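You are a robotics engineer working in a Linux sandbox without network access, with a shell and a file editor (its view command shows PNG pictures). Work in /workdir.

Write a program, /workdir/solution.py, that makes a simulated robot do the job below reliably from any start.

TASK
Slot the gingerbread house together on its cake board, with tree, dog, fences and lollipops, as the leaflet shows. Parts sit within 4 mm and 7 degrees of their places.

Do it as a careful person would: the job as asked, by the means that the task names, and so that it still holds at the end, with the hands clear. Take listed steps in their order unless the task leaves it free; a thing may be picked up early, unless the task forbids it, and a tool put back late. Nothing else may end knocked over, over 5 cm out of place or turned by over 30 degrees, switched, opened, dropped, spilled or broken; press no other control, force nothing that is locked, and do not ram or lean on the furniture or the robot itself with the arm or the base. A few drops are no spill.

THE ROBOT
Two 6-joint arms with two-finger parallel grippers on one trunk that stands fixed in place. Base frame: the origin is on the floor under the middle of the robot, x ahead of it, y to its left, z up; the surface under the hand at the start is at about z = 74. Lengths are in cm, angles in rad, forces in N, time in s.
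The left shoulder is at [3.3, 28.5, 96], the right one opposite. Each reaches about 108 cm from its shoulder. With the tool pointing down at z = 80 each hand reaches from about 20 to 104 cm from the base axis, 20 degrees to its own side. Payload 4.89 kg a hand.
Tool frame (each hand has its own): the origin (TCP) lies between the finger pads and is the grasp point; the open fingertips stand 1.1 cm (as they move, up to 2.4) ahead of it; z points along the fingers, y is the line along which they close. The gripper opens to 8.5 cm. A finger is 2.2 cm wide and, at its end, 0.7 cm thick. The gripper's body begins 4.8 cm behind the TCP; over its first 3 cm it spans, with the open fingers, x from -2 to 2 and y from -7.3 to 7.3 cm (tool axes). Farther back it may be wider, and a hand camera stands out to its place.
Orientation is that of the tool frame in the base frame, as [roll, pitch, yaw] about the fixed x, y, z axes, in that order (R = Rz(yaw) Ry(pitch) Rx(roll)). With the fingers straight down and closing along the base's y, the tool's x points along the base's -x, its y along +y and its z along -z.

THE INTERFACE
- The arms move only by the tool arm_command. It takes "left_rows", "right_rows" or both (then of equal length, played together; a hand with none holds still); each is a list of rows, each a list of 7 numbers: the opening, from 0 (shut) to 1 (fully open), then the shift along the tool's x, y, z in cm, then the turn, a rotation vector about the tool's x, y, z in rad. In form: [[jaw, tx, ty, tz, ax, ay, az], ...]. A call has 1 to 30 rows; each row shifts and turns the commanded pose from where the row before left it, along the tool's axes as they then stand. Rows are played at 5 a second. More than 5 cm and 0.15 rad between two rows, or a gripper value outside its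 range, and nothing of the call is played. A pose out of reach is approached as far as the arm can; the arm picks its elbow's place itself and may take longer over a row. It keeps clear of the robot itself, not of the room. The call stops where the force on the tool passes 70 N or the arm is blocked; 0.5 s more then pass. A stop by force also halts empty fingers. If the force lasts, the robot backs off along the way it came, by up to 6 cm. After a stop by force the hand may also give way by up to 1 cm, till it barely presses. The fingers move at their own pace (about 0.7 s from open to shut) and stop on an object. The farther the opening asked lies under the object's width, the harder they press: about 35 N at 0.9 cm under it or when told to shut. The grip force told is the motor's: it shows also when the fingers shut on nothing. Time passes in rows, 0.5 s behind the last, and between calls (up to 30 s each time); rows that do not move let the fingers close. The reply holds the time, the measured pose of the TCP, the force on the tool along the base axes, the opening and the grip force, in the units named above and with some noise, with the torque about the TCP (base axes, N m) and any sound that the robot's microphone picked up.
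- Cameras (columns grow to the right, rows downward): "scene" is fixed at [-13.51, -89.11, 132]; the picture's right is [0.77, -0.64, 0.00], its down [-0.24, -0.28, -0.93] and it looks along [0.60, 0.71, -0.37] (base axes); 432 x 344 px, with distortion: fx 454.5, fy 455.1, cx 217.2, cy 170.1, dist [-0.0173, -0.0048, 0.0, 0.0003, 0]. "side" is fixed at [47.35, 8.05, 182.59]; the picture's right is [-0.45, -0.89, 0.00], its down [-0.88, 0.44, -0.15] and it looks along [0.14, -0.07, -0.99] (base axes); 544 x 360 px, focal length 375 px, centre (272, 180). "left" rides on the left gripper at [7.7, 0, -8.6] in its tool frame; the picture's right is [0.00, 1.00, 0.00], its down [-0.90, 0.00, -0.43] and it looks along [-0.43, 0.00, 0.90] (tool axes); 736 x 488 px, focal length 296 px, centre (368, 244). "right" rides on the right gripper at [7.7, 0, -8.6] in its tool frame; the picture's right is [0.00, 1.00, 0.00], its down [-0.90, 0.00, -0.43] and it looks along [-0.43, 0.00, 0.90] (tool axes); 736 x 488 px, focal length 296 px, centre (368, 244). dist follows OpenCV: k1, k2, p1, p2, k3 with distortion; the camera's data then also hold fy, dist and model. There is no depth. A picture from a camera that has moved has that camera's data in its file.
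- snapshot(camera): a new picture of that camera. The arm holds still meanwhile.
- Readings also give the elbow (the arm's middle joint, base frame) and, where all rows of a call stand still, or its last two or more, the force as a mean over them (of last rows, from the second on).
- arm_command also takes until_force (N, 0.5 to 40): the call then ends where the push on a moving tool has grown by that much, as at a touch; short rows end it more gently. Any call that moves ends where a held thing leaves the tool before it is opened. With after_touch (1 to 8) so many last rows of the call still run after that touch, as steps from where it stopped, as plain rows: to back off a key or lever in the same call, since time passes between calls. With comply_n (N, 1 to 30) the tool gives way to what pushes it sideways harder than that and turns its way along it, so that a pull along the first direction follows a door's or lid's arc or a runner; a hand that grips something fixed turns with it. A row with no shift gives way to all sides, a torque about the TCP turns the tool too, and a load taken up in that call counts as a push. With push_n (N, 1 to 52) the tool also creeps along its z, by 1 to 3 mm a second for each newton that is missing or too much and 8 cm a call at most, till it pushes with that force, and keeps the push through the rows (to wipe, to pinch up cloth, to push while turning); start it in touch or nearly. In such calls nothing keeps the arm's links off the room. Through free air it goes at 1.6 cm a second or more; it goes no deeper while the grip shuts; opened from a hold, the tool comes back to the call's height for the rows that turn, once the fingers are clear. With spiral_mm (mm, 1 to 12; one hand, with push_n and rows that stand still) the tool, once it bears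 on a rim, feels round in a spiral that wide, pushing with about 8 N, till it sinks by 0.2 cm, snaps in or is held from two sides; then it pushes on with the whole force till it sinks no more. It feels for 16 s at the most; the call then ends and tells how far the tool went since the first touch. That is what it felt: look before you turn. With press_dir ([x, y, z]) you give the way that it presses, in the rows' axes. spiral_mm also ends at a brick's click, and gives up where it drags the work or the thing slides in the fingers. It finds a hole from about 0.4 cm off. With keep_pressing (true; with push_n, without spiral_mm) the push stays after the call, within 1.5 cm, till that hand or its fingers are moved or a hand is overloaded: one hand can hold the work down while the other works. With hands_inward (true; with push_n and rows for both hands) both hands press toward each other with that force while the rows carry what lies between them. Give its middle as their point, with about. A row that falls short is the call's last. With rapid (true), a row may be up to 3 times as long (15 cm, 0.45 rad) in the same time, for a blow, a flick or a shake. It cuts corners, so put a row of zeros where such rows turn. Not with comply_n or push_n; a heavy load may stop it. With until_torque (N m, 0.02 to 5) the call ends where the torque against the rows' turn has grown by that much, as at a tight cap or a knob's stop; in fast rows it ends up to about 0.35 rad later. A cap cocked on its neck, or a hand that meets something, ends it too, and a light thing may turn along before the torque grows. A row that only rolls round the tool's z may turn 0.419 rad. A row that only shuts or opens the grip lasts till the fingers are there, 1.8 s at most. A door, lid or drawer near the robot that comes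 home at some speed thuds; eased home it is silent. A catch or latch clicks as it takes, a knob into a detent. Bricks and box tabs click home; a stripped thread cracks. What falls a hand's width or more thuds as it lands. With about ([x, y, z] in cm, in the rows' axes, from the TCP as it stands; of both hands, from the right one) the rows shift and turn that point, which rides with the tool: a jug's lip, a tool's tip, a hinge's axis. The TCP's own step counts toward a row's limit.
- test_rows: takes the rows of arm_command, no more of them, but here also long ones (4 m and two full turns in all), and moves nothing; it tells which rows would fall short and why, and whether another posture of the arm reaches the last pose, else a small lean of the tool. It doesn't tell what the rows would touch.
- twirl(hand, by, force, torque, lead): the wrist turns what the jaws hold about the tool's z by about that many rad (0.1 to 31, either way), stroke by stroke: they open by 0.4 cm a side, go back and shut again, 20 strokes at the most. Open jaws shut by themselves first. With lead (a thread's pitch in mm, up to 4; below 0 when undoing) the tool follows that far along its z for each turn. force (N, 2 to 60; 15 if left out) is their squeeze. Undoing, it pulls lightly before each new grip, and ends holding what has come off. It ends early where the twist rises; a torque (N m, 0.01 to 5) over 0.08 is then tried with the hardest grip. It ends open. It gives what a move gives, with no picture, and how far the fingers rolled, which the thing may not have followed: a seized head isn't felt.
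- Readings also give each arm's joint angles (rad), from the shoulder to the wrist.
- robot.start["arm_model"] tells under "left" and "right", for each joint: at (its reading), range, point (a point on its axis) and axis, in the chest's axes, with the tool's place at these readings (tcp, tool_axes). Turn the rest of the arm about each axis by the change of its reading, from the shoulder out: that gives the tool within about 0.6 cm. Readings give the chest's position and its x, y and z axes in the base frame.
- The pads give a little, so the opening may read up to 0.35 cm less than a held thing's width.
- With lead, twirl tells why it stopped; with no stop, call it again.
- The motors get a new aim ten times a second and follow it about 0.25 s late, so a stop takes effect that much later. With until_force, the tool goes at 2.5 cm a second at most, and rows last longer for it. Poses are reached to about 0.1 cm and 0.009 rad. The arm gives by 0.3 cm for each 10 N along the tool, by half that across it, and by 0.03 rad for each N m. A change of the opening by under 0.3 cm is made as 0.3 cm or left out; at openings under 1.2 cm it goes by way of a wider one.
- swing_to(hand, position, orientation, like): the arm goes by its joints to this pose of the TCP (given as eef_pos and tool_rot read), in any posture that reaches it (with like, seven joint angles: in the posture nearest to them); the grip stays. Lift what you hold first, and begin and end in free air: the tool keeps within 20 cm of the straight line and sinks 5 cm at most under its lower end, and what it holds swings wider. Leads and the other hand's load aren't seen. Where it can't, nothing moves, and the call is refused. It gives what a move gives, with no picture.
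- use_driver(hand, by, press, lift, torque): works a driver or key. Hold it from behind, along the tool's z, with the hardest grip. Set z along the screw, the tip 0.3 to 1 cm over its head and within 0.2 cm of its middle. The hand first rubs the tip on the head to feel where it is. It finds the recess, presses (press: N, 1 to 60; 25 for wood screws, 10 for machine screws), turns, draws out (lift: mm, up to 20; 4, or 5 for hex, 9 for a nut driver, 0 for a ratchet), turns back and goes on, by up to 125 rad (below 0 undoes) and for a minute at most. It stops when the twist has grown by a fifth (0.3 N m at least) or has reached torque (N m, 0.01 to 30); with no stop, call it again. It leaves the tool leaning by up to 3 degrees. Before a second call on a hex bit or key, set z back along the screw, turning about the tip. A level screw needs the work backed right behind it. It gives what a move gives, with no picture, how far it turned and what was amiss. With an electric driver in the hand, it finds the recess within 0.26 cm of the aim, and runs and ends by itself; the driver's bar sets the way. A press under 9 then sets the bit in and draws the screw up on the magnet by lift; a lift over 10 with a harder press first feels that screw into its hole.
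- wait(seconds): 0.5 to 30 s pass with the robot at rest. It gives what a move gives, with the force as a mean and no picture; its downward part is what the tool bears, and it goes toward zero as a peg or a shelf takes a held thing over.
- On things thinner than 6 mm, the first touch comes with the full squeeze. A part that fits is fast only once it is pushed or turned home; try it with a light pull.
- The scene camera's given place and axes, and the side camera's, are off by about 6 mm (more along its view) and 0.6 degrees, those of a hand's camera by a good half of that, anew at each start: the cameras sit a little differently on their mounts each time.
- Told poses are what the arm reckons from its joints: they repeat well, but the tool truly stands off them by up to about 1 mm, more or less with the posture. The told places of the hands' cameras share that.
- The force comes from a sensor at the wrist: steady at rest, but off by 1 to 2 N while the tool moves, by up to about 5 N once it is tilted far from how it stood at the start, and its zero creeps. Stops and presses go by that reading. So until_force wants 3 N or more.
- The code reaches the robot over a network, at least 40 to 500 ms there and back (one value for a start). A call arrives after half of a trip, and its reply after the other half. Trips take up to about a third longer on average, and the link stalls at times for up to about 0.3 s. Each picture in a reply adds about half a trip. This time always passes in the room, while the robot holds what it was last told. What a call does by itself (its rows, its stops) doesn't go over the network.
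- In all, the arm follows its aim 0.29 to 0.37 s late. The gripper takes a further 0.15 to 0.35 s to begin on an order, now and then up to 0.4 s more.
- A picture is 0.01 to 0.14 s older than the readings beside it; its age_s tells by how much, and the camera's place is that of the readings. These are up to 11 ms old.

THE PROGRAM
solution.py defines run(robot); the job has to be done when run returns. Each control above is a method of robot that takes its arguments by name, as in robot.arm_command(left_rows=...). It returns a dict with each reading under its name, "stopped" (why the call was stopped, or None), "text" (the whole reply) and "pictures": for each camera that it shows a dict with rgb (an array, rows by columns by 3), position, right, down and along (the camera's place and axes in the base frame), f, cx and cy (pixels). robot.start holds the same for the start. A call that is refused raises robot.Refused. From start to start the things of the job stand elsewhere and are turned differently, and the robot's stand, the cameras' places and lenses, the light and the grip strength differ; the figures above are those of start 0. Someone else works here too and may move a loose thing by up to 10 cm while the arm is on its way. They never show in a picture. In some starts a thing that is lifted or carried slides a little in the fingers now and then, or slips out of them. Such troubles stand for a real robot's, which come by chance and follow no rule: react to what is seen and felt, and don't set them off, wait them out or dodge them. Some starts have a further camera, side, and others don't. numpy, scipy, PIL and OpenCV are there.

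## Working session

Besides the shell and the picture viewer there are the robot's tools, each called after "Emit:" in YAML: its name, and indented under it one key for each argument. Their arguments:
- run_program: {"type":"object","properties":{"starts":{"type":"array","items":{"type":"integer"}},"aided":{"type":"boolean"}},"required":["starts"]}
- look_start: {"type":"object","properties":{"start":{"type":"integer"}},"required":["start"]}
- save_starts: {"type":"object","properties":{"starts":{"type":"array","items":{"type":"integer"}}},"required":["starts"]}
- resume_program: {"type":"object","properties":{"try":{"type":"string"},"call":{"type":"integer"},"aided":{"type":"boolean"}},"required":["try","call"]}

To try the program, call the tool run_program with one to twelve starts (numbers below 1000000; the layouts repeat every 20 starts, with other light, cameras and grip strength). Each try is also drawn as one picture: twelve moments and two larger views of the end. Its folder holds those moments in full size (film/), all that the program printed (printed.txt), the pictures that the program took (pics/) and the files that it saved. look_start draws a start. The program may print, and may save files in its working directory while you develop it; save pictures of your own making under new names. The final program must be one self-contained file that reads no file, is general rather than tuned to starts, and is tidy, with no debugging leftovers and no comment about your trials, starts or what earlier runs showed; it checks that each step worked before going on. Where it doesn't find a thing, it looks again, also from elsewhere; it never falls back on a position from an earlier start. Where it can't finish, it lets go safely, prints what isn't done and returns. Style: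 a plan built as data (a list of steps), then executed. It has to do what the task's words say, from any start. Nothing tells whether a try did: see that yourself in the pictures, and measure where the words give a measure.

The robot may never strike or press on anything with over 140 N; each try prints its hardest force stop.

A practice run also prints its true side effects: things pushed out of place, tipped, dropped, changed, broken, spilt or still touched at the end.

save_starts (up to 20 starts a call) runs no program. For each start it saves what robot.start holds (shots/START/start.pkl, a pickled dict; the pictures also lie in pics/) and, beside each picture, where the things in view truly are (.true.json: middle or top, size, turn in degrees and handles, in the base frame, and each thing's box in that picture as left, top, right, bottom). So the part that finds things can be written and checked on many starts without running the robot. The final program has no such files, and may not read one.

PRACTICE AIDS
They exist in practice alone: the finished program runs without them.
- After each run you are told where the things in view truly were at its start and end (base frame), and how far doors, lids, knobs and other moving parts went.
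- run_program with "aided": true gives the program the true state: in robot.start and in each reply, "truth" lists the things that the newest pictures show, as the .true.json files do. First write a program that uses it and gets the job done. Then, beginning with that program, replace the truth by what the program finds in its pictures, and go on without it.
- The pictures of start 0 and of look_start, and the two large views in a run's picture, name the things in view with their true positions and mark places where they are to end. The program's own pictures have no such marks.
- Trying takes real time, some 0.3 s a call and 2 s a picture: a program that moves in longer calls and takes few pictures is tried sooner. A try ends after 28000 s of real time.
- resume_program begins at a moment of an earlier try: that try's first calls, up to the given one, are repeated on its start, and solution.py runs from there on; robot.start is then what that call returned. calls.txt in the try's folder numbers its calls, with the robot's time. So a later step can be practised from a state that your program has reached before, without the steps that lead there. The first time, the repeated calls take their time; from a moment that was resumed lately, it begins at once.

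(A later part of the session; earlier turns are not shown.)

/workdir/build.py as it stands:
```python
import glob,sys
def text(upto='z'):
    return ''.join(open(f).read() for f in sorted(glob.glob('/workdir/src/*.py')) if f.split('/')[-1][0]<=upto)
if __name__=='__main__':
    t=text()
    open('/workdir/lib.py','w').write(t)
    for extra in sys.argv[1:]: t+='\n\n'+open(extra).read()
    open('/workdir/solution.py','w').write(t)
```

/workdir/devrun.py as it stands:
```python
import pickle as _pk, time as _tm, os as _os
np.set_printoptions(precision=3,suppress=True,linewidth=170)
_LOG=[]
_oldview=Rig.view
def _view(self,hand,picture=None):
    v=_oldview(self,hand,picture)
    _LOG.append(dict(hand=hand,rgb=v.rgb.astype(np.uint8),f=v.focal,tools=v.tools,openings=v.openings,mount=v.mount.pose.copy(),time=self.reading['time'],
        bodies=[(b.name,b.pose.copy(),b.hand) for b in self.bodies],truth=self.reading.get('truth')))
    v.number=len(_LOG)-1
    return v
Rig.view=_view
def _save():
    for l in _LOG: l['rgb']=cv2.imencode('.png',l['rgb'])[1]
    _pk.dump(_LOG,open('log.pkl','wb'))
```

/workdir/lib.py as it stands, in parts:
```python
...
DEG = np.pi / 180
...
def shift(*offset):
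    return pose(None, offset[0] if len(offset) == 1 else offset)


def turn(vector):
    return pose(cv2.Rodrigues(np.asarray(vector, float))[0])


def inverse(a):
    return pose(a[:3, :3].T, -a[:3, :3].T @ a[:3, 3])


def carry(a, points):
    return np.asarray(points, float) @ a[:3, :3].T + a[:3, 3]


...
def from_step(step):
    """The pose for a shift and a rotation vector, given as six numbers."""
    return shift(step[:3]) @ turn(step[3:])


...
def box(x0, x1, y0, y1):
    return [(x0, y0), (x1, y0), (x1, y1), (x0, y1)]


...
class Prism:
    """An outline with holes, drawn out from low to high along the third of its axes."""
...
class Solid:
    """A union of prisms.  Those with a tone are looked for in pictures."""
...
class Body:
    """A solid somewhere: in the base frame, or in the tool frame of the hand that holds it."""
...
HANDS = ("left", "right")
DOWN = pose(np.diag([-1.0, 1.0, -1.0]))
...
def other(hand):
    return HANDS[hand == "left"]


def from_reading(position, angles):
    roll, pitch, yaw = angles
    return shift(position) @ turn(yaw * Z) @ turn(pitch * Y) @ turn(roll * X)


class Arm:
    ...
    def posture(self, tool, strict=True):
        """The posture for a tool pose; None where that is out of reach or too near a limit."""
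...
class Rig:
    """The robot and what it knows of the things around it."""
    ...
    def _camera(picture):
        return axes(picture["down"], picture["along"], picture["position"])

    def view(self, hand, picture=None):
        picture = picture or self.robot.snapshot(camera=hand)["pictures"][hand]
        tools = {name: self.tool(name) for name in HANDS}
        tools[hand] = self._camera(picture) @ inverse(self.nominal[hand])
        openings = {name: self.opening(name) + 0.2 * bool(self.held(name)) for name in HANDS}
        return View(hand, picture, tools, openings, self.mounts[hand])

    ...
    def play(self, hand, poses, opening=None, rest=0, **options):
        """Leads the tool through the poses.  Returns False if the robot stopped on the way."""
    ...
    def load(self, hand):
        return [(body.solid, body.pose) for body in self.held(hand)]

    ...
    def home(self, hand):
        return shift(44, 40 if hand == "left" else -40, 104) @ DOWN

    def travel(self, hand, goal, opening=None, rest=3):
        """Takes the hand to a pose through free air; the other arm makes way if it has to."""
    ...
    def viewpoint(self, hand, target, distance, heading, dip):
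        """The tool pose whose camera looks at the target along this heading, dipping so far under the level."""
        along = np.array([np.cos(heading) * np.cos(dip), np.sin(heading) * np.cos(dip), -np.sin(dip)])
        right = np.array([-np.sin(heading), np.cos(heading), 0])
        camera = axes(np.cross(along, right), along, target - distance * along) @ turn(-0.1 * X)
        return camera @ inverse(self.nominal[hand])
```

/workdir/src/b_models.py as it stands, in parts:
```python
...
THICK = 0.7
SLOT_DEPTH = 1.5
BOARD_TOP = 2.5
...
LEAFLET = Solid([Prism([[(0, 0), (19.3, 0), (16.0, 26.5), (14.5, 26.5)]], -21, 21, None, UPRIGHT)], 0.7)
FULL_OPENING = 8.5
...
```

View /workdir/pics/a.png

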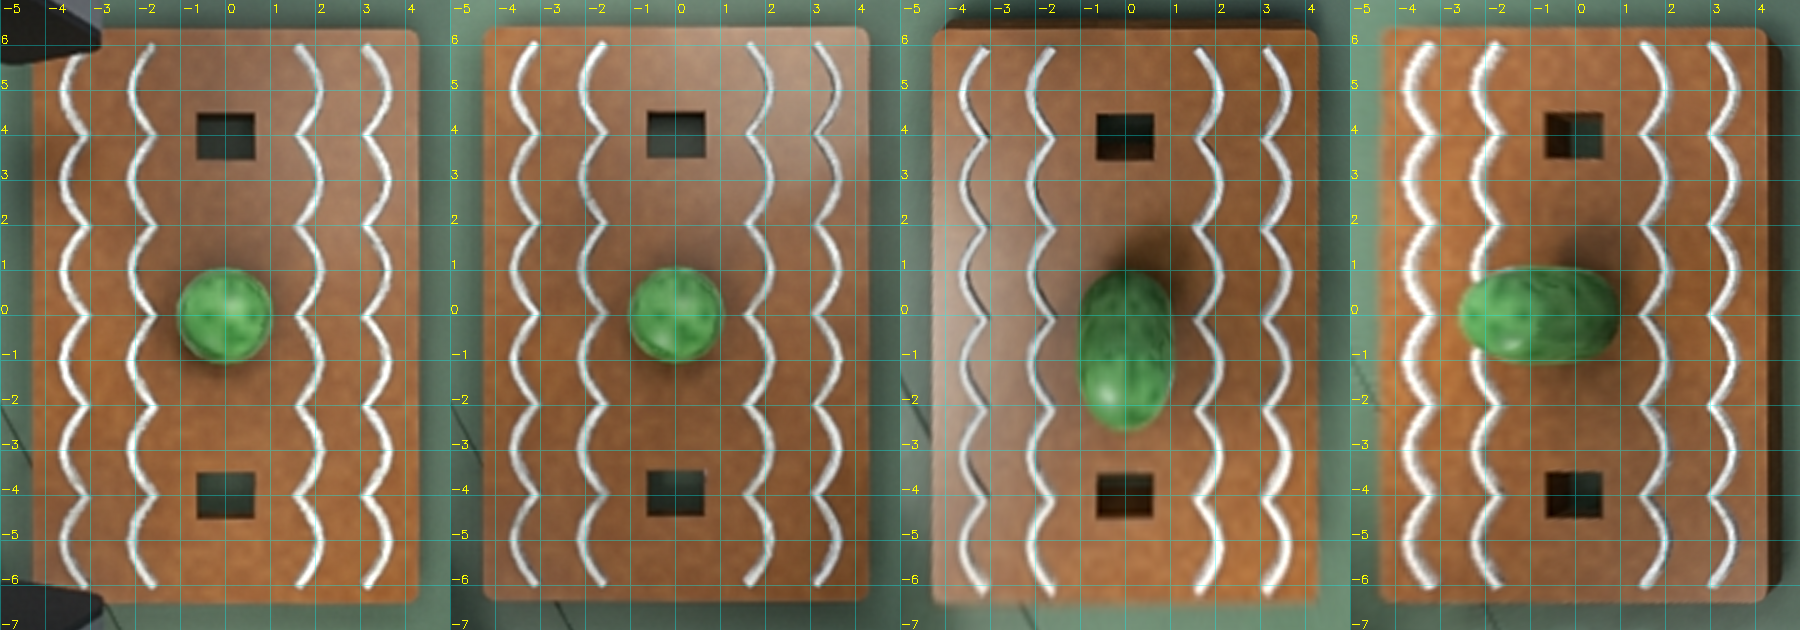

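```bash
cd /workdir && python3 - <<'E'
import pickle,glob,json
for s in range(20):
    S=pickle.load(open(f'shots/{s}/start.pkl','rb'))
    T={}
    for f in glob.glob(f'shots/{s}/pics/*.true.json'):
        j=json.load(open(f)); 
        for t in (j if isinstance(j,list) else j['things']):
            T.setdefault(t['name'],t)
    if s==0: print(list(T), T.get('leaflet'))
    l=[t for n,t in T.items() if 'leaf' in n]
    print(s,S['left_eef_pos'],S['right_eef_pos'],S['left_tool_rot'],S['right_tool_rot'],S['chest position'],[(t['centre'],t['yaw']) for t in l],T['cake board']['centre'],T['cake board']['yaw'])
E
```

```text
['cake board', 'window gable', 'door gable', 'gingerbread wall', 'roof panel', 'peppermint stick', 'forked tree half', 'pointed tree half', 'gingerbread dog', 'gingerbread fence', 'red lollipop', 'yellow lollipop', 'biscuit rack'] None
0 [60.35, 17.41, 107.88] [53.3, -29.61, 103.99] [3.141, 0.0, -3.142] [3.142, 0.0, -3.141] [0.0, 0.01, 96.0] [] [63.7, 10.2, 75.3] 9.0
1 [52.62, 19.39, 100.26] [50.99, -37.12, 107.4] [-3.141, 0.0, 3.142] [3.142, 0.0, -3.141] [0.01, 0.0, 96.0] [] [63.6, 2.1, 75.3] -84.0
2 [62.12, 29.01, 98.38] [70.75, -35.61, 101.66] [-3.14, 0.0, -3.141] [-3.14, 0.0, -3.141] [0.0, 0.0, 96.0] [] [68.8, 13.6, 75.3] 177.0
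3 [54.5, 13.27, 107.08] [57.05, -37.7, 103.71] [-3.141, 0.002, 3.141] [-3.14, 0.002, -3.141] [0.0, -0.01, 95.98] [] [61.8, 4.3, 75.3] -93.0
4 [65.92, 18.91, 104.28] [51.24, -33.29, 105.77] [3.141, 0.0, -3.142] [3.142, 0.0, 3.142] [0.0, -0.01, 96.0] [] [63.4, 1.9, 75.3] 170.0
5 [61.38, 10.66, 101.97] [60.6, -42.64, 103.48] [3.141, 0.0, -3.141] [-3.141, 0.0, 3.141] [0.02, 0.01, 96.01] [] [63.6, 2.4, 75.3] 176.0
6 [59.2, 17.0, 100.98] [58.62, -29.56, 107.46] [3.14, 0.0, 3.141] [3.142, 0.0, -3.136] [0.01, 0.01, 96.0] [] [71.3, 9.6, 75.3] 173.0
7 [53.68, 16.31, 100.34] [66.44, -30.52, 98.52] [-3.142, 0.0, -3.142] [-3.14, 0.0, 3.142] [-0.0, -0.01, 96.0] [] [75.5, 6.7, 75.3] -89.0
8 [54.63, 12.65, 99.53] [60.64, -37.31, 103.74] [-3.142, 0.0, -3.142] [-3.138, 0.002, 3.142] [-0.0, 0.0, 96.01] [] [65.5, 0.8, 75.3] 18.0
9 [53.69, 15.88, 105.76] [55.9, -38.03, 105.74] [-3.14, -0.002, -3.141] [-3.138, 0.0, -3.142] [0.01, -0.01, 96.01] [] [59.3, -0.2, 75.3] -89.0
10 [63.57, 15.04, 99.77] [57.39, -29.98, 101.05] [3.142, 0.0, -3.142] [3.141, -0.002, -3.141] [0.01, -0.01, 96.0] [] [69.3, 3.2, 75.3] 91.0
11 [55.13, 9.9, 105.37] [49.15, -26.88, 108.2] [-3.142, 0.0, -3.142] [3.141, 0.0, 3.142] [-0.01, -0.0, 96.01] [] [66.8, -0.4, 75.3] -5.0
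12 [64.52, 4.92, 101.52] [60.31, -44.81, 104.5] [-3.142, 0.0, 3.141] [3.141, 0.0, 3.14] [0.0, -0.0, 95.99] [] [79.1, -10.5, 75.3] 4.0
13 [66.16, 37.78, 102.82] [54.36, -13.31, 109.29] [-3.142, 0.0, -3.141] [3.14, 0.002, -3.141] [0.01, 0.01, 96.01] [] [58.5, 13.6, 75.3] -5.0
14 [61.84, 18.67, 105.07] [65.64, -39.61, 106.74] [-3.141, 0.002, 3.14] [3.14, 0.003, 3.136] [-0.0, 0.02, 96.0] [] [69.5, 7.2, 75.3] -6.0
15 [64.97, 14.68, 104.7] [57.31, -38.31, 104.06] [-3.142, 0.0, -3.142] [-3.139, 0.0, -3.141] [-0.01, 0.01, 96.01] [] [66.5, 3.8, 75.3] -88.0
16 [54.76, 11.92, 107.11] [56.68, -29.49, 102.71] [-3.142, 0.0, -3.142] [3.142, 0.0, -3.141] [0.01, 0.0, 96.0] [] [74.6, 2.0, 75.3] -89.0
17 [70.75, 21.66, 98.59] [60.47, -29.04, 98.35] [-3.142, 0.0, 3.141] [3.141, 0.0, 3.142] [-0.01, 0.01, 95.99] [] [70.3, 2.7, 75.3] -90.0
18 [57.04, 16.75, 105.05] [55.85, -29.2, 106.15] [3.141, 0.0, 3.142] [3.141, -0.002, -3.142] [0.02, -0.02, 95.99] [] [58.7, 12.3, 75.3] 6.0
19 [57.33, 20.53, 108.18] [61.42, -26.04, 104.22] [-3.141, 0.0, 3.142] [-3.142, 0.0, 3.142] [0.02, 0.0, 96.02] [] [70.2, 8.0, 75.3] -161.0
```

```bash
cd /workdir && sed -i 's/^SLOT_DEPTH = 1.5/SLOT_DEPTH = 1.5/' src/b_models.py && cat > exp2.py <<'E'
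def main(robot):
    r=Rig(robot); T=robot.start['truth']
    print([(t['name'],t['centre'],t['yaw'],t['tilt']) for t in T])
    r.view('left',robot.start['pictures']['left']); r.view('right',robot.start['pictures']['right'])
    for h,s in(('left',1),('right',-1)):
        r.play(h,[shift(0,0,112-r.aim[h][2,3])@r.aim[h]])
    for x,y in((78,24),(54,28)):
        for h,s in(('left',1),('right',-1)):
            r.travel(h,r.viewpoint(h,np.array([x+2,s*y,74.]),48,0,88*DEG),FULL_OPENING,rest=4)
        for h in HANDS: r.view(h)
    b=[t for t in T if t['name']=='cake board'][0]
    c=np.r_[b['centre'][:2],76.5]
    r.bodies=[Body(Solid([Prism([box(35,100,-50,55)],74,88)],3),np.eye(4),'zone'),Body(LEAFLET,shift(94,c[1],74),'leaflet')]
    for h,s in(('right',-1),('left',1)):
        r.travel(other(h),r.home(other(h)))
        for az,el,d in ((0,80,30),(-60,60,30),(-110,85,27),(-30,45,36),(40,65,29)):
            try:
                r.travel(h,r.viewpoint(h,c,d,s*az*DEG,el*DEG),rest=4); r.view(h)
            except Trouble as e: print(h,az,e)
    r.travel('left',r.viewpoint('left',np.array([103,c[1],88.]),30,0,35*DEG),rest=4); r.view('left')
E
python3 build.py devrun.py exp2.py
```

```text
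(no output)
```

Emit:
run_program:
  starts: [1,2,12]
  aided: true

```text
start 1: the program crashed; ended at 0 s after 0 calls; force stops 0; side effects: none; picture: runs/010_start1/film.png
truly, at the start (base frame, cm): cake board middle [63.6, 2.1, 75.3], turned -84.0 degrees; window gable middle [75.5, 30.3, 81.1], turned -99.0 degrees; door gable middle [70.6, 31.0, 81.1], turned -99.0 degrees; gingerbread wall middle [60.7, 32.5, 78.0], turned -99.0 degrees; gingerbread wall middle [65.6, 31.8, 78.0], turned -99.0 degrees; roof panel middle [47.3, 36.5, 75.3], turned 54.0 degrees; roof panel middle [43.2, -25.8, 75.3], turned -179.0 degrees; peppermint stick middle [63.6, -29.2, 76.6], turned 8.0 degrees; forked tree half middle [75.0, -23.8, 78.7], turned -82.0 degrees; pointed tree half middle [76.0, -31.5, 79.2], turned -82.0 degrees; gingerbread dog middle [71.5, -28.0, 77.8], turned -82.0 degrees; gingerbread fence middle [67.1, -24.8, 76.7], turned -82.0 degrees; gingerbread fence middle [68.1, -32.6, 76.7], turned -82.0 degrees; red lollipop middle [53.3, -36.9, 74.5], turned 25.0 degrees; yellow lollipop middle [79.8, -8.7, 74.5], turned -172.0 degrees; biscuit rack middle [68.1, 31.4, 75.0], turned -99.0 degrees
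truly, at the end (base frame, cm): cake board middle [63.6, 2.1, 75.3], turned -84.0 degrees; window gable middle [75.5, 30.3, 81.1], turned -99.0 degrees; door gable middle [70.6, 31.0, 81.1], turned -99.0 degrees; gingerbread wall middle [60.7, 32.5, 78.0], turned -99.0 degrees; gingerbread wall middle [65.6, 31.8, 78.0], turned -99.0 degrees; roof panel middle [47.3, 36.5, 75.3], turned 54.0 degrees; roof panel middle [43.2, -25.8, 75.3], turned -179.0 degrees; peppermint stick middle [63.6, -29.2, 76.6], turned 8.0 degrees; forked tree half middle [75.0, -23.8, 78.7], turned -82.0 degrees; pointed tree half middle [76.0, -31.5, 79.2], turned -82.0 degrees; gingerbread dog middle [71.5, -28.0, 77.8], turned -82.0 degrees; gingerbread fence middle [67.1, -24.8, 76.7], turned -82.0 degrees; gingerbread fence middle [68.1, -32.6, 76.7], turned -82.0 degrees; red lollipop middle [53.3, -36.9, 74.5], turned 25.0 degrees; yellow lollipop middle [79.8, -8.7, 74.5], turned -172.0 degrees; biscuit rack middle [68.1, 31.4, 75.0], turned -99.0 degrees
Traceback (most recent call last):
KeyError: 'run'

start 2: the program crashed; ended at 0 s after 0 calls; force stops 0; side effects: none; picture: runs/010_start2/film.png
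truly, at the start (base frame, cm): cake board middle [68.8, 13.6, 75.3], turned 177.0 degrees; window gable middle [82.6, 40.6, 81.1], turned -82.0 degrees; door gable middle [77.7, 39.8, 81.1], turned -82.0 degrees; gingerbread wall middle [67.8, 38.4, 78.0], turned -82.0 degrees; gingerbread wall middle [72.7, 39.1, 78.0], turned -82.0 degrees; roof panel middle [53.2, 43.5, 75.3], turned -36.0 degrees; roof panel middle [50.4, -25.4, 75.3], turned 36.0 degrees; peppermint stick middle [69.3, -6.3, 74.7], turned 21.0 degrees; forked tree half middle [74.5, -16.6, 78.7], turned -90.0 degrees; pointed tree half middle [74.5, -24.4, 79.2], turned -90.0 degrees; gingerbread dog middle [70.5, -20.3, 77.8], turned -90.0 degrees; gingerbread fence middle [66.5, -16.6, 76.7], turned -90.0 degrees; gingerbread fence middle [66.5, -24.4, 76.7], turned -90.0 degrees; red lollipop middle [63.4, -37.0, 74.5], turned 28.0 degrees; yellow lollipop middle [79.2, -33.8, 74.5], turned 73.0 degrees; biscuit rack middle [75.2, 39.5, 75.0], turned -82.0 degrees
truly, at the end (base frame, cm): cake board middle [68.8, 13.6, 75.3], turned 177.0 degrees; window gable middle [82.6, 40.6, 81.1], turned -82.0 degrees; door gable middle [77.7, 39.8, 81.1], turned -82.0 degrees; gingerbread wall middle [67.8, 38.4, 78.0], turned -82.0 degrees; gingerbread wall middle [72.7, 39.1, 78.0], turned -82.0 degrees; roof panel middle [53.2, 43.5, 75.3], turned -36.0 degrees; roof panel middle [50.4, -25.4, 75.3], turned 36.0 degrees; peppermint stick middle [69.3, -6.3, 74.7], turned 21.0 degrees; forked tree half middle [74.5, -16.6, 78.7], turned -90.0 degrees; pointed tree half middle [74.5, -24.4, 79.2], turned -90.0 degrees; gingerbread dog middle [70.5, -20.3, 77.8], turned -90.0 degrees; gingerbread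 fence middle [66.5, -16.6, 76.7], turned -90.0 degrees; gingerbread fence middle [66.5, -24.4, 76.7], turned -90.0 degrees; red lollipop middle [63.4, -37.0, 74.5], turned 28.0 degrees; yellow lollipop middle [79.2, -33.8, 74.5], turned 73.0 degrees; biscuit rack middle [75.2, 39.5, 75.0], turned -82.0 degrees
Traceback (most recent call last):
KeyError: 'run'

start 12: the program crashed; ended at 0 s after 0 calls; force stops 0; side effects: none; picture: runs/010_start12/film.png
truly, at the start (base frame, cm): cake board middle [79.1, -10.5, 75.3], turned 4.0 degrees; window gable middle [93.4, 23.4, 81.1], turned -87.0 degrees; door gable middle [88.4, 23.2, 81.1], turned -87.0 degrees; gingerbread wall middle [78.4, 22.6, 78.0], turned -87.0 degrees; gingerbread wall middle [83.4, 22.9, 78.0], turned -87.0 degrees; roof panel middle [65.2, 18.2, 75.3], turned 23.0 degrees; roof panel middle [61.5, -32.0, 75.3], turned -158.0 degrees; peppermint stick middle [77.2, -46.2, 74.7], turned -98.0 degrees; forked tree half middle [84.4, -31.2, 78.7], turned -88.0 degrees; pointed tree half middle [84.6, -39.0, 79.2], turned -88.0 degrees; gingerbread dog middle [80.5, -35.0, 77.8], turned -88.0 degrees; gingerbread fence middle [76.4, -31.4, 76.7], turned -88.0 degrees; gingerbread fence middle [76.6, -39.2, 76.7], turned -88.0 degrees; red lollipop middle [91.7, -35.2, 74.5], turned 171.0 degrees; yellow lollipop middle [98.2, -35.9, 74.5], turned -36.0 degrees; biscuit rack middle [80.5, -35.2, 75.0], turned -88.0 degrees
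truly, at the end (base frame, cm): cake board middle [79.1, -10.5, 75.3], turned 4.0 degrees; window gable middle [93.4, 23.4, 81.1], turned -87.0 degrees; door gable middle [88.4, 23.2, 81.1], turned -87.0 degrees; gingerbread wall middle [78.4, 22.6, 78.0], turned -87.0 degrees; gingerbread wall middle [83.4, 22.9, 78.0], turned -87.0 degrees; roof panel middle [65.2, 18.2, 75.3], turned 23.0 degrees; roof panel middle [61.5, -32.0, 75.3], turned -158.0 degrees; peppermint stick middle [77.2, -46.2, 74.7], turned -98.0 degrees; forked tree half middle [84.4, -31.2, 78.7], turned -88.0 degrees; pointed tree half middle [84.6, -39.0, 79.2], turned -88.0 degrees; gingerbread dog middle [80.5, -35.0, 77.8], turned -88.0 degrees; gingerbread fence middle [76.4, -31.4, 76.7], turned -88.0 degrees; gingerbread fence middle [76.6, -39.2, 76.7], turned -88.0 degrees; red lollipop middle [91.7, -35.2, 74.5], turned 171.0 degrees; yellow lollipop middle [98.2, -35.9, 74.5], turned -36.0 degrees; biscuit rack middle [80.5, -35.2, 75.0], turned -88.0 degrees
Traceback (most recent call last):
KeyError: 'run'
```

```bash
cd /workdir; ls runs
```

```text
002_start1
003_start0
004_start0
005_start0
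006_start0
007_start0
008_start0
009_start0
010_start1
010_start12
010_start2
```

```bash
cd /workdir && rm -rf runs/010* && cat >> devrun.py <<'E'
def run(robot):
    try: main(robot)
    finally: _save()
E
sed -i 's/^    print(\[(t\[.name.\],t\[.centre.\],t\[.yaw.\],t\[.tilt.\]) for t in T\])$//' exp2.py
sed -i "s/Body(LEAFLET,shift(94,c\[1\],74),'leaflet')\]/Body(LEAFLET,shift(max(94,c[0]+24),c[1],74),'leaflet')]/; s/np.array(\[103,c\[1\],88.\]),30,0,35/np.array([max(103,c[0]+33),c[1],88.]),34,0,35/" exp2.py
python3 build.py devrun.py exp2.py; grep -n "def run" solution.py
```

```text
931:def run(robot):
```

Emit:
run_program:
  starts: [1,12]
  aided: true

```text
start 1: the program crashed; ended at 3 s after 2 calls; force stops 0; side effects: none; picture: runs/011_start1/film.png
truly, at the start (base frame, cm): cake board middle [63.6, 2.1, 75.3], turned -84.0 degrees; window gable middle [75.5, 30.3, 81.1], turned -99.0 degrees; door gable middle [70.6, 31.0, 81.1], turned -99.0 degrees; gingerbread wall middle [60.7, 32.5, 78.0], turned -99.0 degrees; gingerbread wall middle [65.6, 31.8, 78.0], turned -99.0 degrees; roof panel middle [47.3, 36.5, 75.3], turned 54.0 degrees; roof panel middle [43.2, -25.8, 75.3], turned -179.0 degrees; peppermint stick middle [63.6, -29.2, 76.6], turned 8.0 degrees; forked tree half middle [75.0, -23.8, 78.7], turned -82.0 degrees; pointed tree half middle [76.0, -31.5, 79.2], turned -82.0 degrees; gingerbread dog middle [71.5, -28.0, 77.8], turned -82.0 degrees; gingerbread fence middle [67.1, -24.8, 76.7], turned -82.0 degrees; gingerbread fence middle [68.1, -32.6, 76.7], turned -82.0 degrees; red lollipop middle [53.3, -36.9, 74.5], turned 25.0 degrees; yellow lollipop middle [79.8, -8.7, 74.5], turned -172.0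 degrees; biscuit rack middle [68.1, 31.4, 75.0], turned -99.0 degrees
truly, at the end (base frame, cm): cake board middle [63.6, 2.1, 75.3], turned -84.0 degrees; window gable middle [75.5, 30.3, 81.1], turned -99.0 degrees; door gable middle [70.6, 31.0, 81.1], turned -99.0 degrees; gingerbread wall middle [60.7, 32.5, 78.0], turned -99.0 degrees; gingerbread wall middle [65.6, 31.8, 78.0], turned -99.0 degrees; roof panel middle [47.3, 36.5, 75.3], turned 54.0 degrees; roof panel middle [43.2, -25.8, 75.3], turned -179.0 degrees; peppermint stick middle [63.6, -29.2, 76.6], turned 8.0 degrees; forked tree half middle [75.0, -23.8, 78.7], turned -82.0 degrees; pointed tree half middle [76.0, -31.5, 79.2], turned -82.0 degrees; gingerbread dog middle [71.5, -28.0, 77.8], turned -82.0 degrees; gingerbread fence middle [67.1, -24.8, 76.7], turned -82.0 degrees; gingerbread fence middle [68.1, -32.6, 76.7], turned -82.0 degrees; red lollipop middle [53.3, -36.9, 74.5], turned 25.0 degrees; yellow lollipop middle [79.8, -8.7, 74.5], turned -172.0 degrees; biscuit rack middle [68.1, 31.4, 75.0], turned -99.0 degrees
Traceback (most recent call last):
  File "solution.py", line 932, in run
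    try: main(robot)
         ~~~~^^^^^^^
  File "solution.py", line 944, in main
    r.travel(h,r.viewpoint(h,np.array([x+2,s*y,74.]),48,0,88*DEG),FULL_OPENING,rest=4)
    ~~~~~~~~^^^^^^^^^^^^^^^^^^^^^^^^^^^^^^^^^^^^^^^^^^^^^^^^^^^^^^^^^^^^^^^^^^^^^^^^^^
  File "solution.py", line 896, in travel
    raise Trouble(f"the {hand} hand can't reach where it has to go")
<run_path>.Trouble: the left hand can't reach where it has to go

start 12: the program crashed; ended at 2 s after 2 calls; force stops 0; side effects: none; picture: runs/011_start12/film.png
truly, at the start (base frame, cm): cake board middle [79.1, -10.5, 75.3], turned 4.0 degrees; window gable middle [93.4, 23.4, 81.1], turned -87.0 degrees; door gable middle [88.4, 23.2, 81.1], turned -87.0 degrees; gingerbread wall middle [78.4, 22.6, 78.0], turned -87.0 degrees; gingerbread wall middle [83.4, 22.9, 78.0], turned -87.0 degrees; roof panel middle [65.2, 18.2, 75.3], turned 23.0 degrees; roof panel middle [61.5, -32.0, 75.3], turned -158.0 degrees; peppermint stick middle [77.2, -46.2, 74.7], turned -98.0 degrees; forked tree half middle [84.4, -31.2, 78.7], turned -88.0 degrees; pointed tree half middle [84.6, -39.0, 79.2], turned -88.0 degrees; gingerbread dog middle [80.5, -35.0, 77.8], turned -88.0 degrees; gingerbread fence middle [76.4, -31.4, 76.7], turned -88.0 degrees; gingerbread fence middle [76.6, -39.2, 76.7], turned -88.0 degrees; red lollipop middle [91.7, -35.2, 74.5], turned 171.0 degrees; yellow lollipop middle [98.2, -35.9, 74.5], turned -36.0 degrees; biscuit rack middle [80.5, -35.2, 75.0], turned -88.0 degrees
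truly, at the end (base frame, cm): cake board middle [79.1, -10.5, 75.3], turned 4.0 degrees; window gable middle [93.4, 23.4, 81.1], turned -87.0 degrees; door gable middle [88.4, 23.2, 81.1], turned -87.0 degrees; gingerbread wall middle [78.4, 22.6, 78.0], turned -87.0 degrees; gingerbread wall middle [83.4, 22.9, 78.0], turned -87.0 degrees; roof panel middle [65.2, 18.2, 75.3], turned 23.0 degrees; roof panel middle [61.5, -32.0, 75.3], turned -158.0 degrees; peppermint stick middle [77.2, -46.2, 74.7], turned -98.0 degrees; forked tree half middle [84.4, -31.2, 78.7], turned -88.0 degrees; pointed tree half middle [84.6, -39.0, 79.2], turned -88.0 degrees; gingerbread dog middle [80.5, -35.0, 77.8], turned -88.0 degrees; gingerbread fence middle [76.4, -31.4, 76.7], turned -88.0 degrees; gingerbread fence middle [76.6, -39.2, 76.7], turned -88.0 degrees; red lollipop middle [91.7, -35.2, 74.5], turned 171.0 degrees; yellow lollipop middle [98.2, -35.9, 74.5], turned -36.0 degrees; biscuit rack middle [80.5, -35.2, 75.0], turned -88.0 degrees
Traceback (most recent call last):
  File "solution.py", line 932, in run
    try: main(robot)
         ~~~~^^^^^^^
  File "solution.py", line 944, in main
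    r.travel(h,r.viewpoint(h,np.array([x+2,s*y,74.]),48,0,88*DEG),FULL_OPENING,rest=4)
    ~~~~~~~~^^^^^^^^^^^^^^^^^^^^^^^^^^^^^^^^^^^^^^^^^^^^^^^^^^^^^^^^^^^^^^^^^^^^^^^^^^
  File "solution.py", line 896, in travel
    raise Trouble(f"the {hand} hand can't reach where it has to go")
<run_path>.Trouble: the left hand can't reach where it has to go
```

```bash
cd /workdir; ls runs
```

```text
002_start1
003_start0
004_start0
005_start0
006_start0
007_start0
008_start0
009_start0
011_start1
011_start12
```

```bash
cd /workdir && rm -rf runs/011* && cat > mock0.py <<'E'
import pickle,glob,json,copy,sys
from lib import *
def truth_of(s):
    T={}
    for f in sorted(glob.glob(f'/workdir/shots/{s}/pics/*.true.json')):
        j=json.load(open(f))
        for t in (j if isinstance(j,list) else j['things']): T.setdefault((t['name'],tuple(t['centre'])),t)
    return list(T.values())
def rpy(R): return [np.arctan2(R[2,1],R[2,2]),-np.arcsin(np.clip(R[2,0],-1,1)),np.arctan2(R[1,0],R[0,0])]
class Mock:
    class Refused(Exception): pass
    def __init__(s,n):
        s.start=pickle.load(open(f'/workdir/shots/{n}/start.pkl','rb')); s.start['truth']=truth_of(n)
        s.r={k:v for k,v in s.start.items() if k not in('pictures','arm_model')}
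        s.T={h:from_reading(s.r[h+'_eef_pos'],s.r[h+'_tool_rot']) for h in HANDS}
        s.M={h:inverse(s.T[h])@Rig._camera(s.start['pictures'][h]) for h in HANDS}; s.calls=0; s.pics=0
    def reading(s,stopped=None):
        for h in HANDS: s.r[h+'_eef_pos']=list(s.T[h][:3,3]); s.r[h+'_tool_rot']=rpy(s.T[h])
        s.r['stopped']=stopped; return dict(s.r)
    def arm_command(s,left_rows=(),right_rows=(),**o):
        s.calls+=1
        for h,rows in(('left',left_rows),('right',right_rows)):
            assert len(rows)<=30
            for w in rows:
                assert 0<=w[0]<=1 and np.linalg.norm(w[1:4])<=5 and np.linalg.norm(w[4:])<=.15
                s.T[h]=s.T[h]@from_step(np.array(w[1:])); s.r[h+'_grip_width']=w[0]*8.5; s.r['time']+=.2
        return s.reading()
    def snapshot(s,camera):
        s.pics+=1; p=dict(s.start['pictures'][camera]); C=s.T[camera]@s.M[camera]
        p.update(position=C[:3,3],right=C[:3,0],down=C[:3,1],along=C[:3,2]); return {'pictures':{camera:p}}
E
sed -i 's/for x,y in((78,24),(54,28)):/for x,y in((70,24),(46,28)):/; s/np.array(\[x+2,s\*y,74.\]),48,0,88\*DEG/np.array([x+2,s*y,74.]),44,0,90*DEG/; s/shift(0,0,112-r.aim/shift(0,0,108-r.aim/' exp2.py
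cat > t4.py <<'E'
from mock0 import *
exec(open('exp2.py').read())
for s in range(20):
    m=Mock(s)
    try: main(m); print(s,m.calls,m.pics,m.r['time'])
    except Trouble as e: print(s,e,m.calls)
E
python3 t4.py
```

```text
0 19 15 51.60000000000019
1 19 15 52.400000000000205
right 0 the right hand can't reach where it has to go
2 18 14 48.60000000000015
3 19 15 51.800000000000196
4 19 15 51.000000000000185
5 19 15 52.0000000000002
6 19 15 51.800000000000196
right 0 the right hand can't reach where it has to go
7 18 14 48.60000000000015
8 19 15 52.0000000000002
9 19 15 52.0000000000002
10 19 15 51.800000000000196
11 19 15 52.400000000000205
left 0 the left hand can't reach where it has to go
left -110 the left hand can't reach where it has to go
left 40 the left hand can't reach where it has to go
12 the left hand can't reach where it has to go 15
13 19 15 52.2000000000002
14 19 15 51.40000000000019
15 19 15 51.40000000000019
16 19 15 52.0000000000002
17 19 15 51.40000000000019
18 19 15 52.0000000000002
19 19 15 51.60000000000019
```

```bash
cd /workdir && cat > t5.py <<'E'
from mock0 import *
for s in range(20):
    m=Mock(s); r=Rig(m); a=r.arms['left']
    if s==0:
        print(vars(a))
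        for z in(78,84,90,96,104,112):
            print(z,max(d for d in np.arange(60,110,.5) if a.posture(shift(a.base[0]+d,a.base[1],z)@DOWN) is not None))
    T={t['name']:t for t in m.start['truth']}; b=T['cake board']; B=shift(*b['centre'][:2],76.5)@turn(b['yaw']*DEG*Z)
    d=lambda h,p:np.linalg.norm((carry(B,p)-r.arms[h].base)[:2]).round()
    print(s,b['yaw'],{n:(d('left',p),d('right',p)) for n,p in dict(g1=(6,-1.2,0),g2=(6,6.8,0),w=(11.6,2.8,0),tree=(-10.5,5.2,0),f=(-11.8,-8.2,0),l=(10.4,-7.8,0)).items()}.__repr__().replace('np.float64',''))
E
python3 t5.py
```

```text
{'base': array([ 6.  , 42.01, 96.  ]), 'upper_offset': np.float64(-13.800699006844503), 'fore_offset': np.float64(-0.7044312831173067), 'wrist_offset': np.float64(-13.397227680497005), 'upper': np.float64(42.49852787695664), 'fore': np.float64(39.19861435306043), 'link': np.float64(10.00780915861389), 'hand': np.float64(24.208039999999993), 'ranges': array([[-2.96706,  2.96706],
       [-1.65806,  1.95477],
       [ 0.     ,  0.     ],
       [ 0.03491,  2.86234],
       [-1.15192,  4.76475],
       [-2.96706,  2.96706],
       [-3.05433,  3.05433]])}
78 91.5
84 90.5
90 89.5
96 88.0
104 85.0
112 81.0
0 9.0 {'g1': ((71.0), (82.0)), 'g2': ((67.0), (87.0)), 'w': ((74.0), (89.0)), 'tree': ((54.0), (73.0)), 'f': ((63.0), (63.0)), 'l': ((79.0), (83.0))}
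1 -84.0 {'g1': ((73.0), (69.0)), 'g2': ((79.0), (76.0)), 'w': ((80.0), (70.0)), 'tree': ((68.0), (83.0)), 'f': ((56.0), (73.0)), 'l': ((72.0), (61.0))}
2 177.0 {'g1': ((63.0), (81.0)), 'g2': ((66.0), (75.0)), 'w': ((60.0), (74.0)), 'tree': ((81.0), (88.0)), 'f': ((78.0), (98.0)), 'l': ((57.0), (83.0))}
3 -93.0 {'g1': ((70.0), (68.0)), 'g2': ((76.0), (74.0)), 'w': ((76.0), (68.0)), 'tree': ((67.0), (84.0)), 'f': ((55.0), (76.0)), 'l': ((67.0), (60.0))}
4 170.0 {'g1': ((64.0), (69.0)), 'g2': ((68.0), (63.0)), 'w': ((61.0), (63.0)), 'tree': ((82.0), (76.0)), 'f': ((78.0), (86.0)), 'l': ((57.0), (72.0))}
5 176.0 {'g1': ((64.0), (69.0)), 'g2': ((69.0), (64.0)), 'w': ((62.0), (62.0)), 'tree': ((82.0), (78.0)), 'f': ((77.0), (87.0)), 'l': ((57.0), (71.0))}
6 173.0 {'g1': ((67.0), (80.0)), 'g2': ((70.0), (74.0)), 'w': ((63.0), (73.0)), 'tree': ((85.0), (88.0)), 'f': ((82.0), (97.0)), 'l': ((61.0), (82.0))}
7 -89.0 {'g1': ((80.0), (81.0)), 'g2': ((87.0), (88.0)), 'w': ((86.0), (81.0)), 'tree': ((79.0), (95.0)), 'f': ((66.0), (86.0)), 'l': ((77.0), (73.0))}
8 18.0 {'g1': ((77.0), (79.0)), 'g2': ((71.0), (81.0)), 'w': ((78.0), (85.0)), 'tree': ((62.0), (65.0)), 'f': ((73.0), (60.0)), 'l': ((85.0), (82.0))}
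9 -89.0 {'g1': ((71.0), (63.0)), 'g2': ((77.0), (70.0)), 'w': ((78.0), (64.0)), 'tree': ((66.0), (78.0)), 'f': ((54.0), (70.0)), 'l': ((70.0), (55.0))}
10 91.0 {'g1': ((72.0), (82.0)), 'g2': ((65.0), (76.0)), 'w': ((66.0), (83.0)), 'tree': ((76.0), (68.0)), 'f': ((88.0), (79.0)), 'l': ((76.0), (90.0))}
11 -5.0 {'g1': ((80.0), (78.0)), 'g2': ((76.0), (83.0)), 'w': ((83.0), (85.0)), 'tree': ((62.0), (70.0)), 'f': ((69.0), (59.0)), 'l': ((87.0), (78.0))}
12 4.0 {'g1': ((95.0), (85.0)), 'g2': ((91.0), (88.0)), 'w': ((98.0), (91.0)), 'tree': ((79.0), (72.0)), 'f': ((87.0), (66.0)), 'l': ((103.0), (88.0))}
13 -5.0 {'g1': ((66.0), (79.0)), 'g2': ((63.0), (86.0)), 'w': ((70.0), (86.0)), 'tree': ((48.0), (75.0)), 'f': ((54.0), (63.0)), 'l': ((72.0), (78.0))}
14 -6.0 {'g1': ((78.0), (84.0)), 'g2': ((76.0), (89.0)), 'w': ((82.0), (91.0)), 'tree': ((61.0), (77.0)), 'f': ((66.0), (66.0)), 'l': ((85.0), (83.0))}
15 -88.0 {'g1': ((74.0), (72.0)), 'g2': ((81.0), (78.0)), 'w': ((81.0), (72.0)), 'tree': ((71.0), (86.0)), 'f': ((58.0), (77.0)), 'l': ((72.0), (64.0))}
16 -89.0 {'g1': ((82.0), (77.0)), 'g2': ((88.0), (85.0)), 'w': ((88.0), (79.0)), 'tree': ((79.0), (92.0)), 'f': ((67.0), (82.0)), 'l': ((79.0), (70.0))}
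17 -90.0 {'g1': ((78.0), (74.0)), 'g2': ((84.0), (81.0)), 'w': ((84.0), (75.0)), 'tree': ((75.0), (89.0)), 'f': ((62.0), (80.0)), 'l': ((75.0), (66.0))}
18 6.0 {'g1': ((66.0), (80.0)), 'g2': ((62.0), (85.0)), 'w': ((69.0), (87.0)), 'tree': ((49.0), (72.0)), 'f': ((57.0), (61.0)), 'l': ((73.0), (80.0))}
19 -161.0 {'g1': ((68.0), (76.0)), 'g2': ((74.0), (74.0)), 'w': ((68.0), (69.0)), 'tree': ((84.0), (90.0)), 'f': ((76.0), (95.0)), 'l': ((60.0), (75.0))}
```

```bash
cd /workdir && python3 - <<'E'
s=open('exp2.py').read()
i=s.index("    r.travel('left',r.viewpoint('left',np.array([max(103")
s=s[:i]+'''    for h in HANDS:
        try:
            r.travel(h,r.viewpoint(h,np.array([max(103,c[0]+33),c[1],88.]),38,0,35*DEG),rest=4); r.view(h); break
        except Trouble as e: print(e)
'''
open('exp2.py','w').write(s)
E
python3 t4.py | tail -14; python3 build.py devrun.py exp2.py
```

```text
10 19 15 51.60000000000019
11 19 15 52.400000000000205
left 0 the left hand can't reach where it has to go
left -110 the left hand can't reach where it has to go
left 40 the left hand can't reach where it has to go
the left hand can't reach where it has to go
12 16 12 43.60000000000008
13 19 15 52.2000000000002
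14 19 15 51.40000000000019
15 19 15 51.40000000000019
16 19 15 52.0000000000002
17 19 15 51.20000000000019
18 19 15 52.0000000000002
19 19 15 51.60000000000019
```

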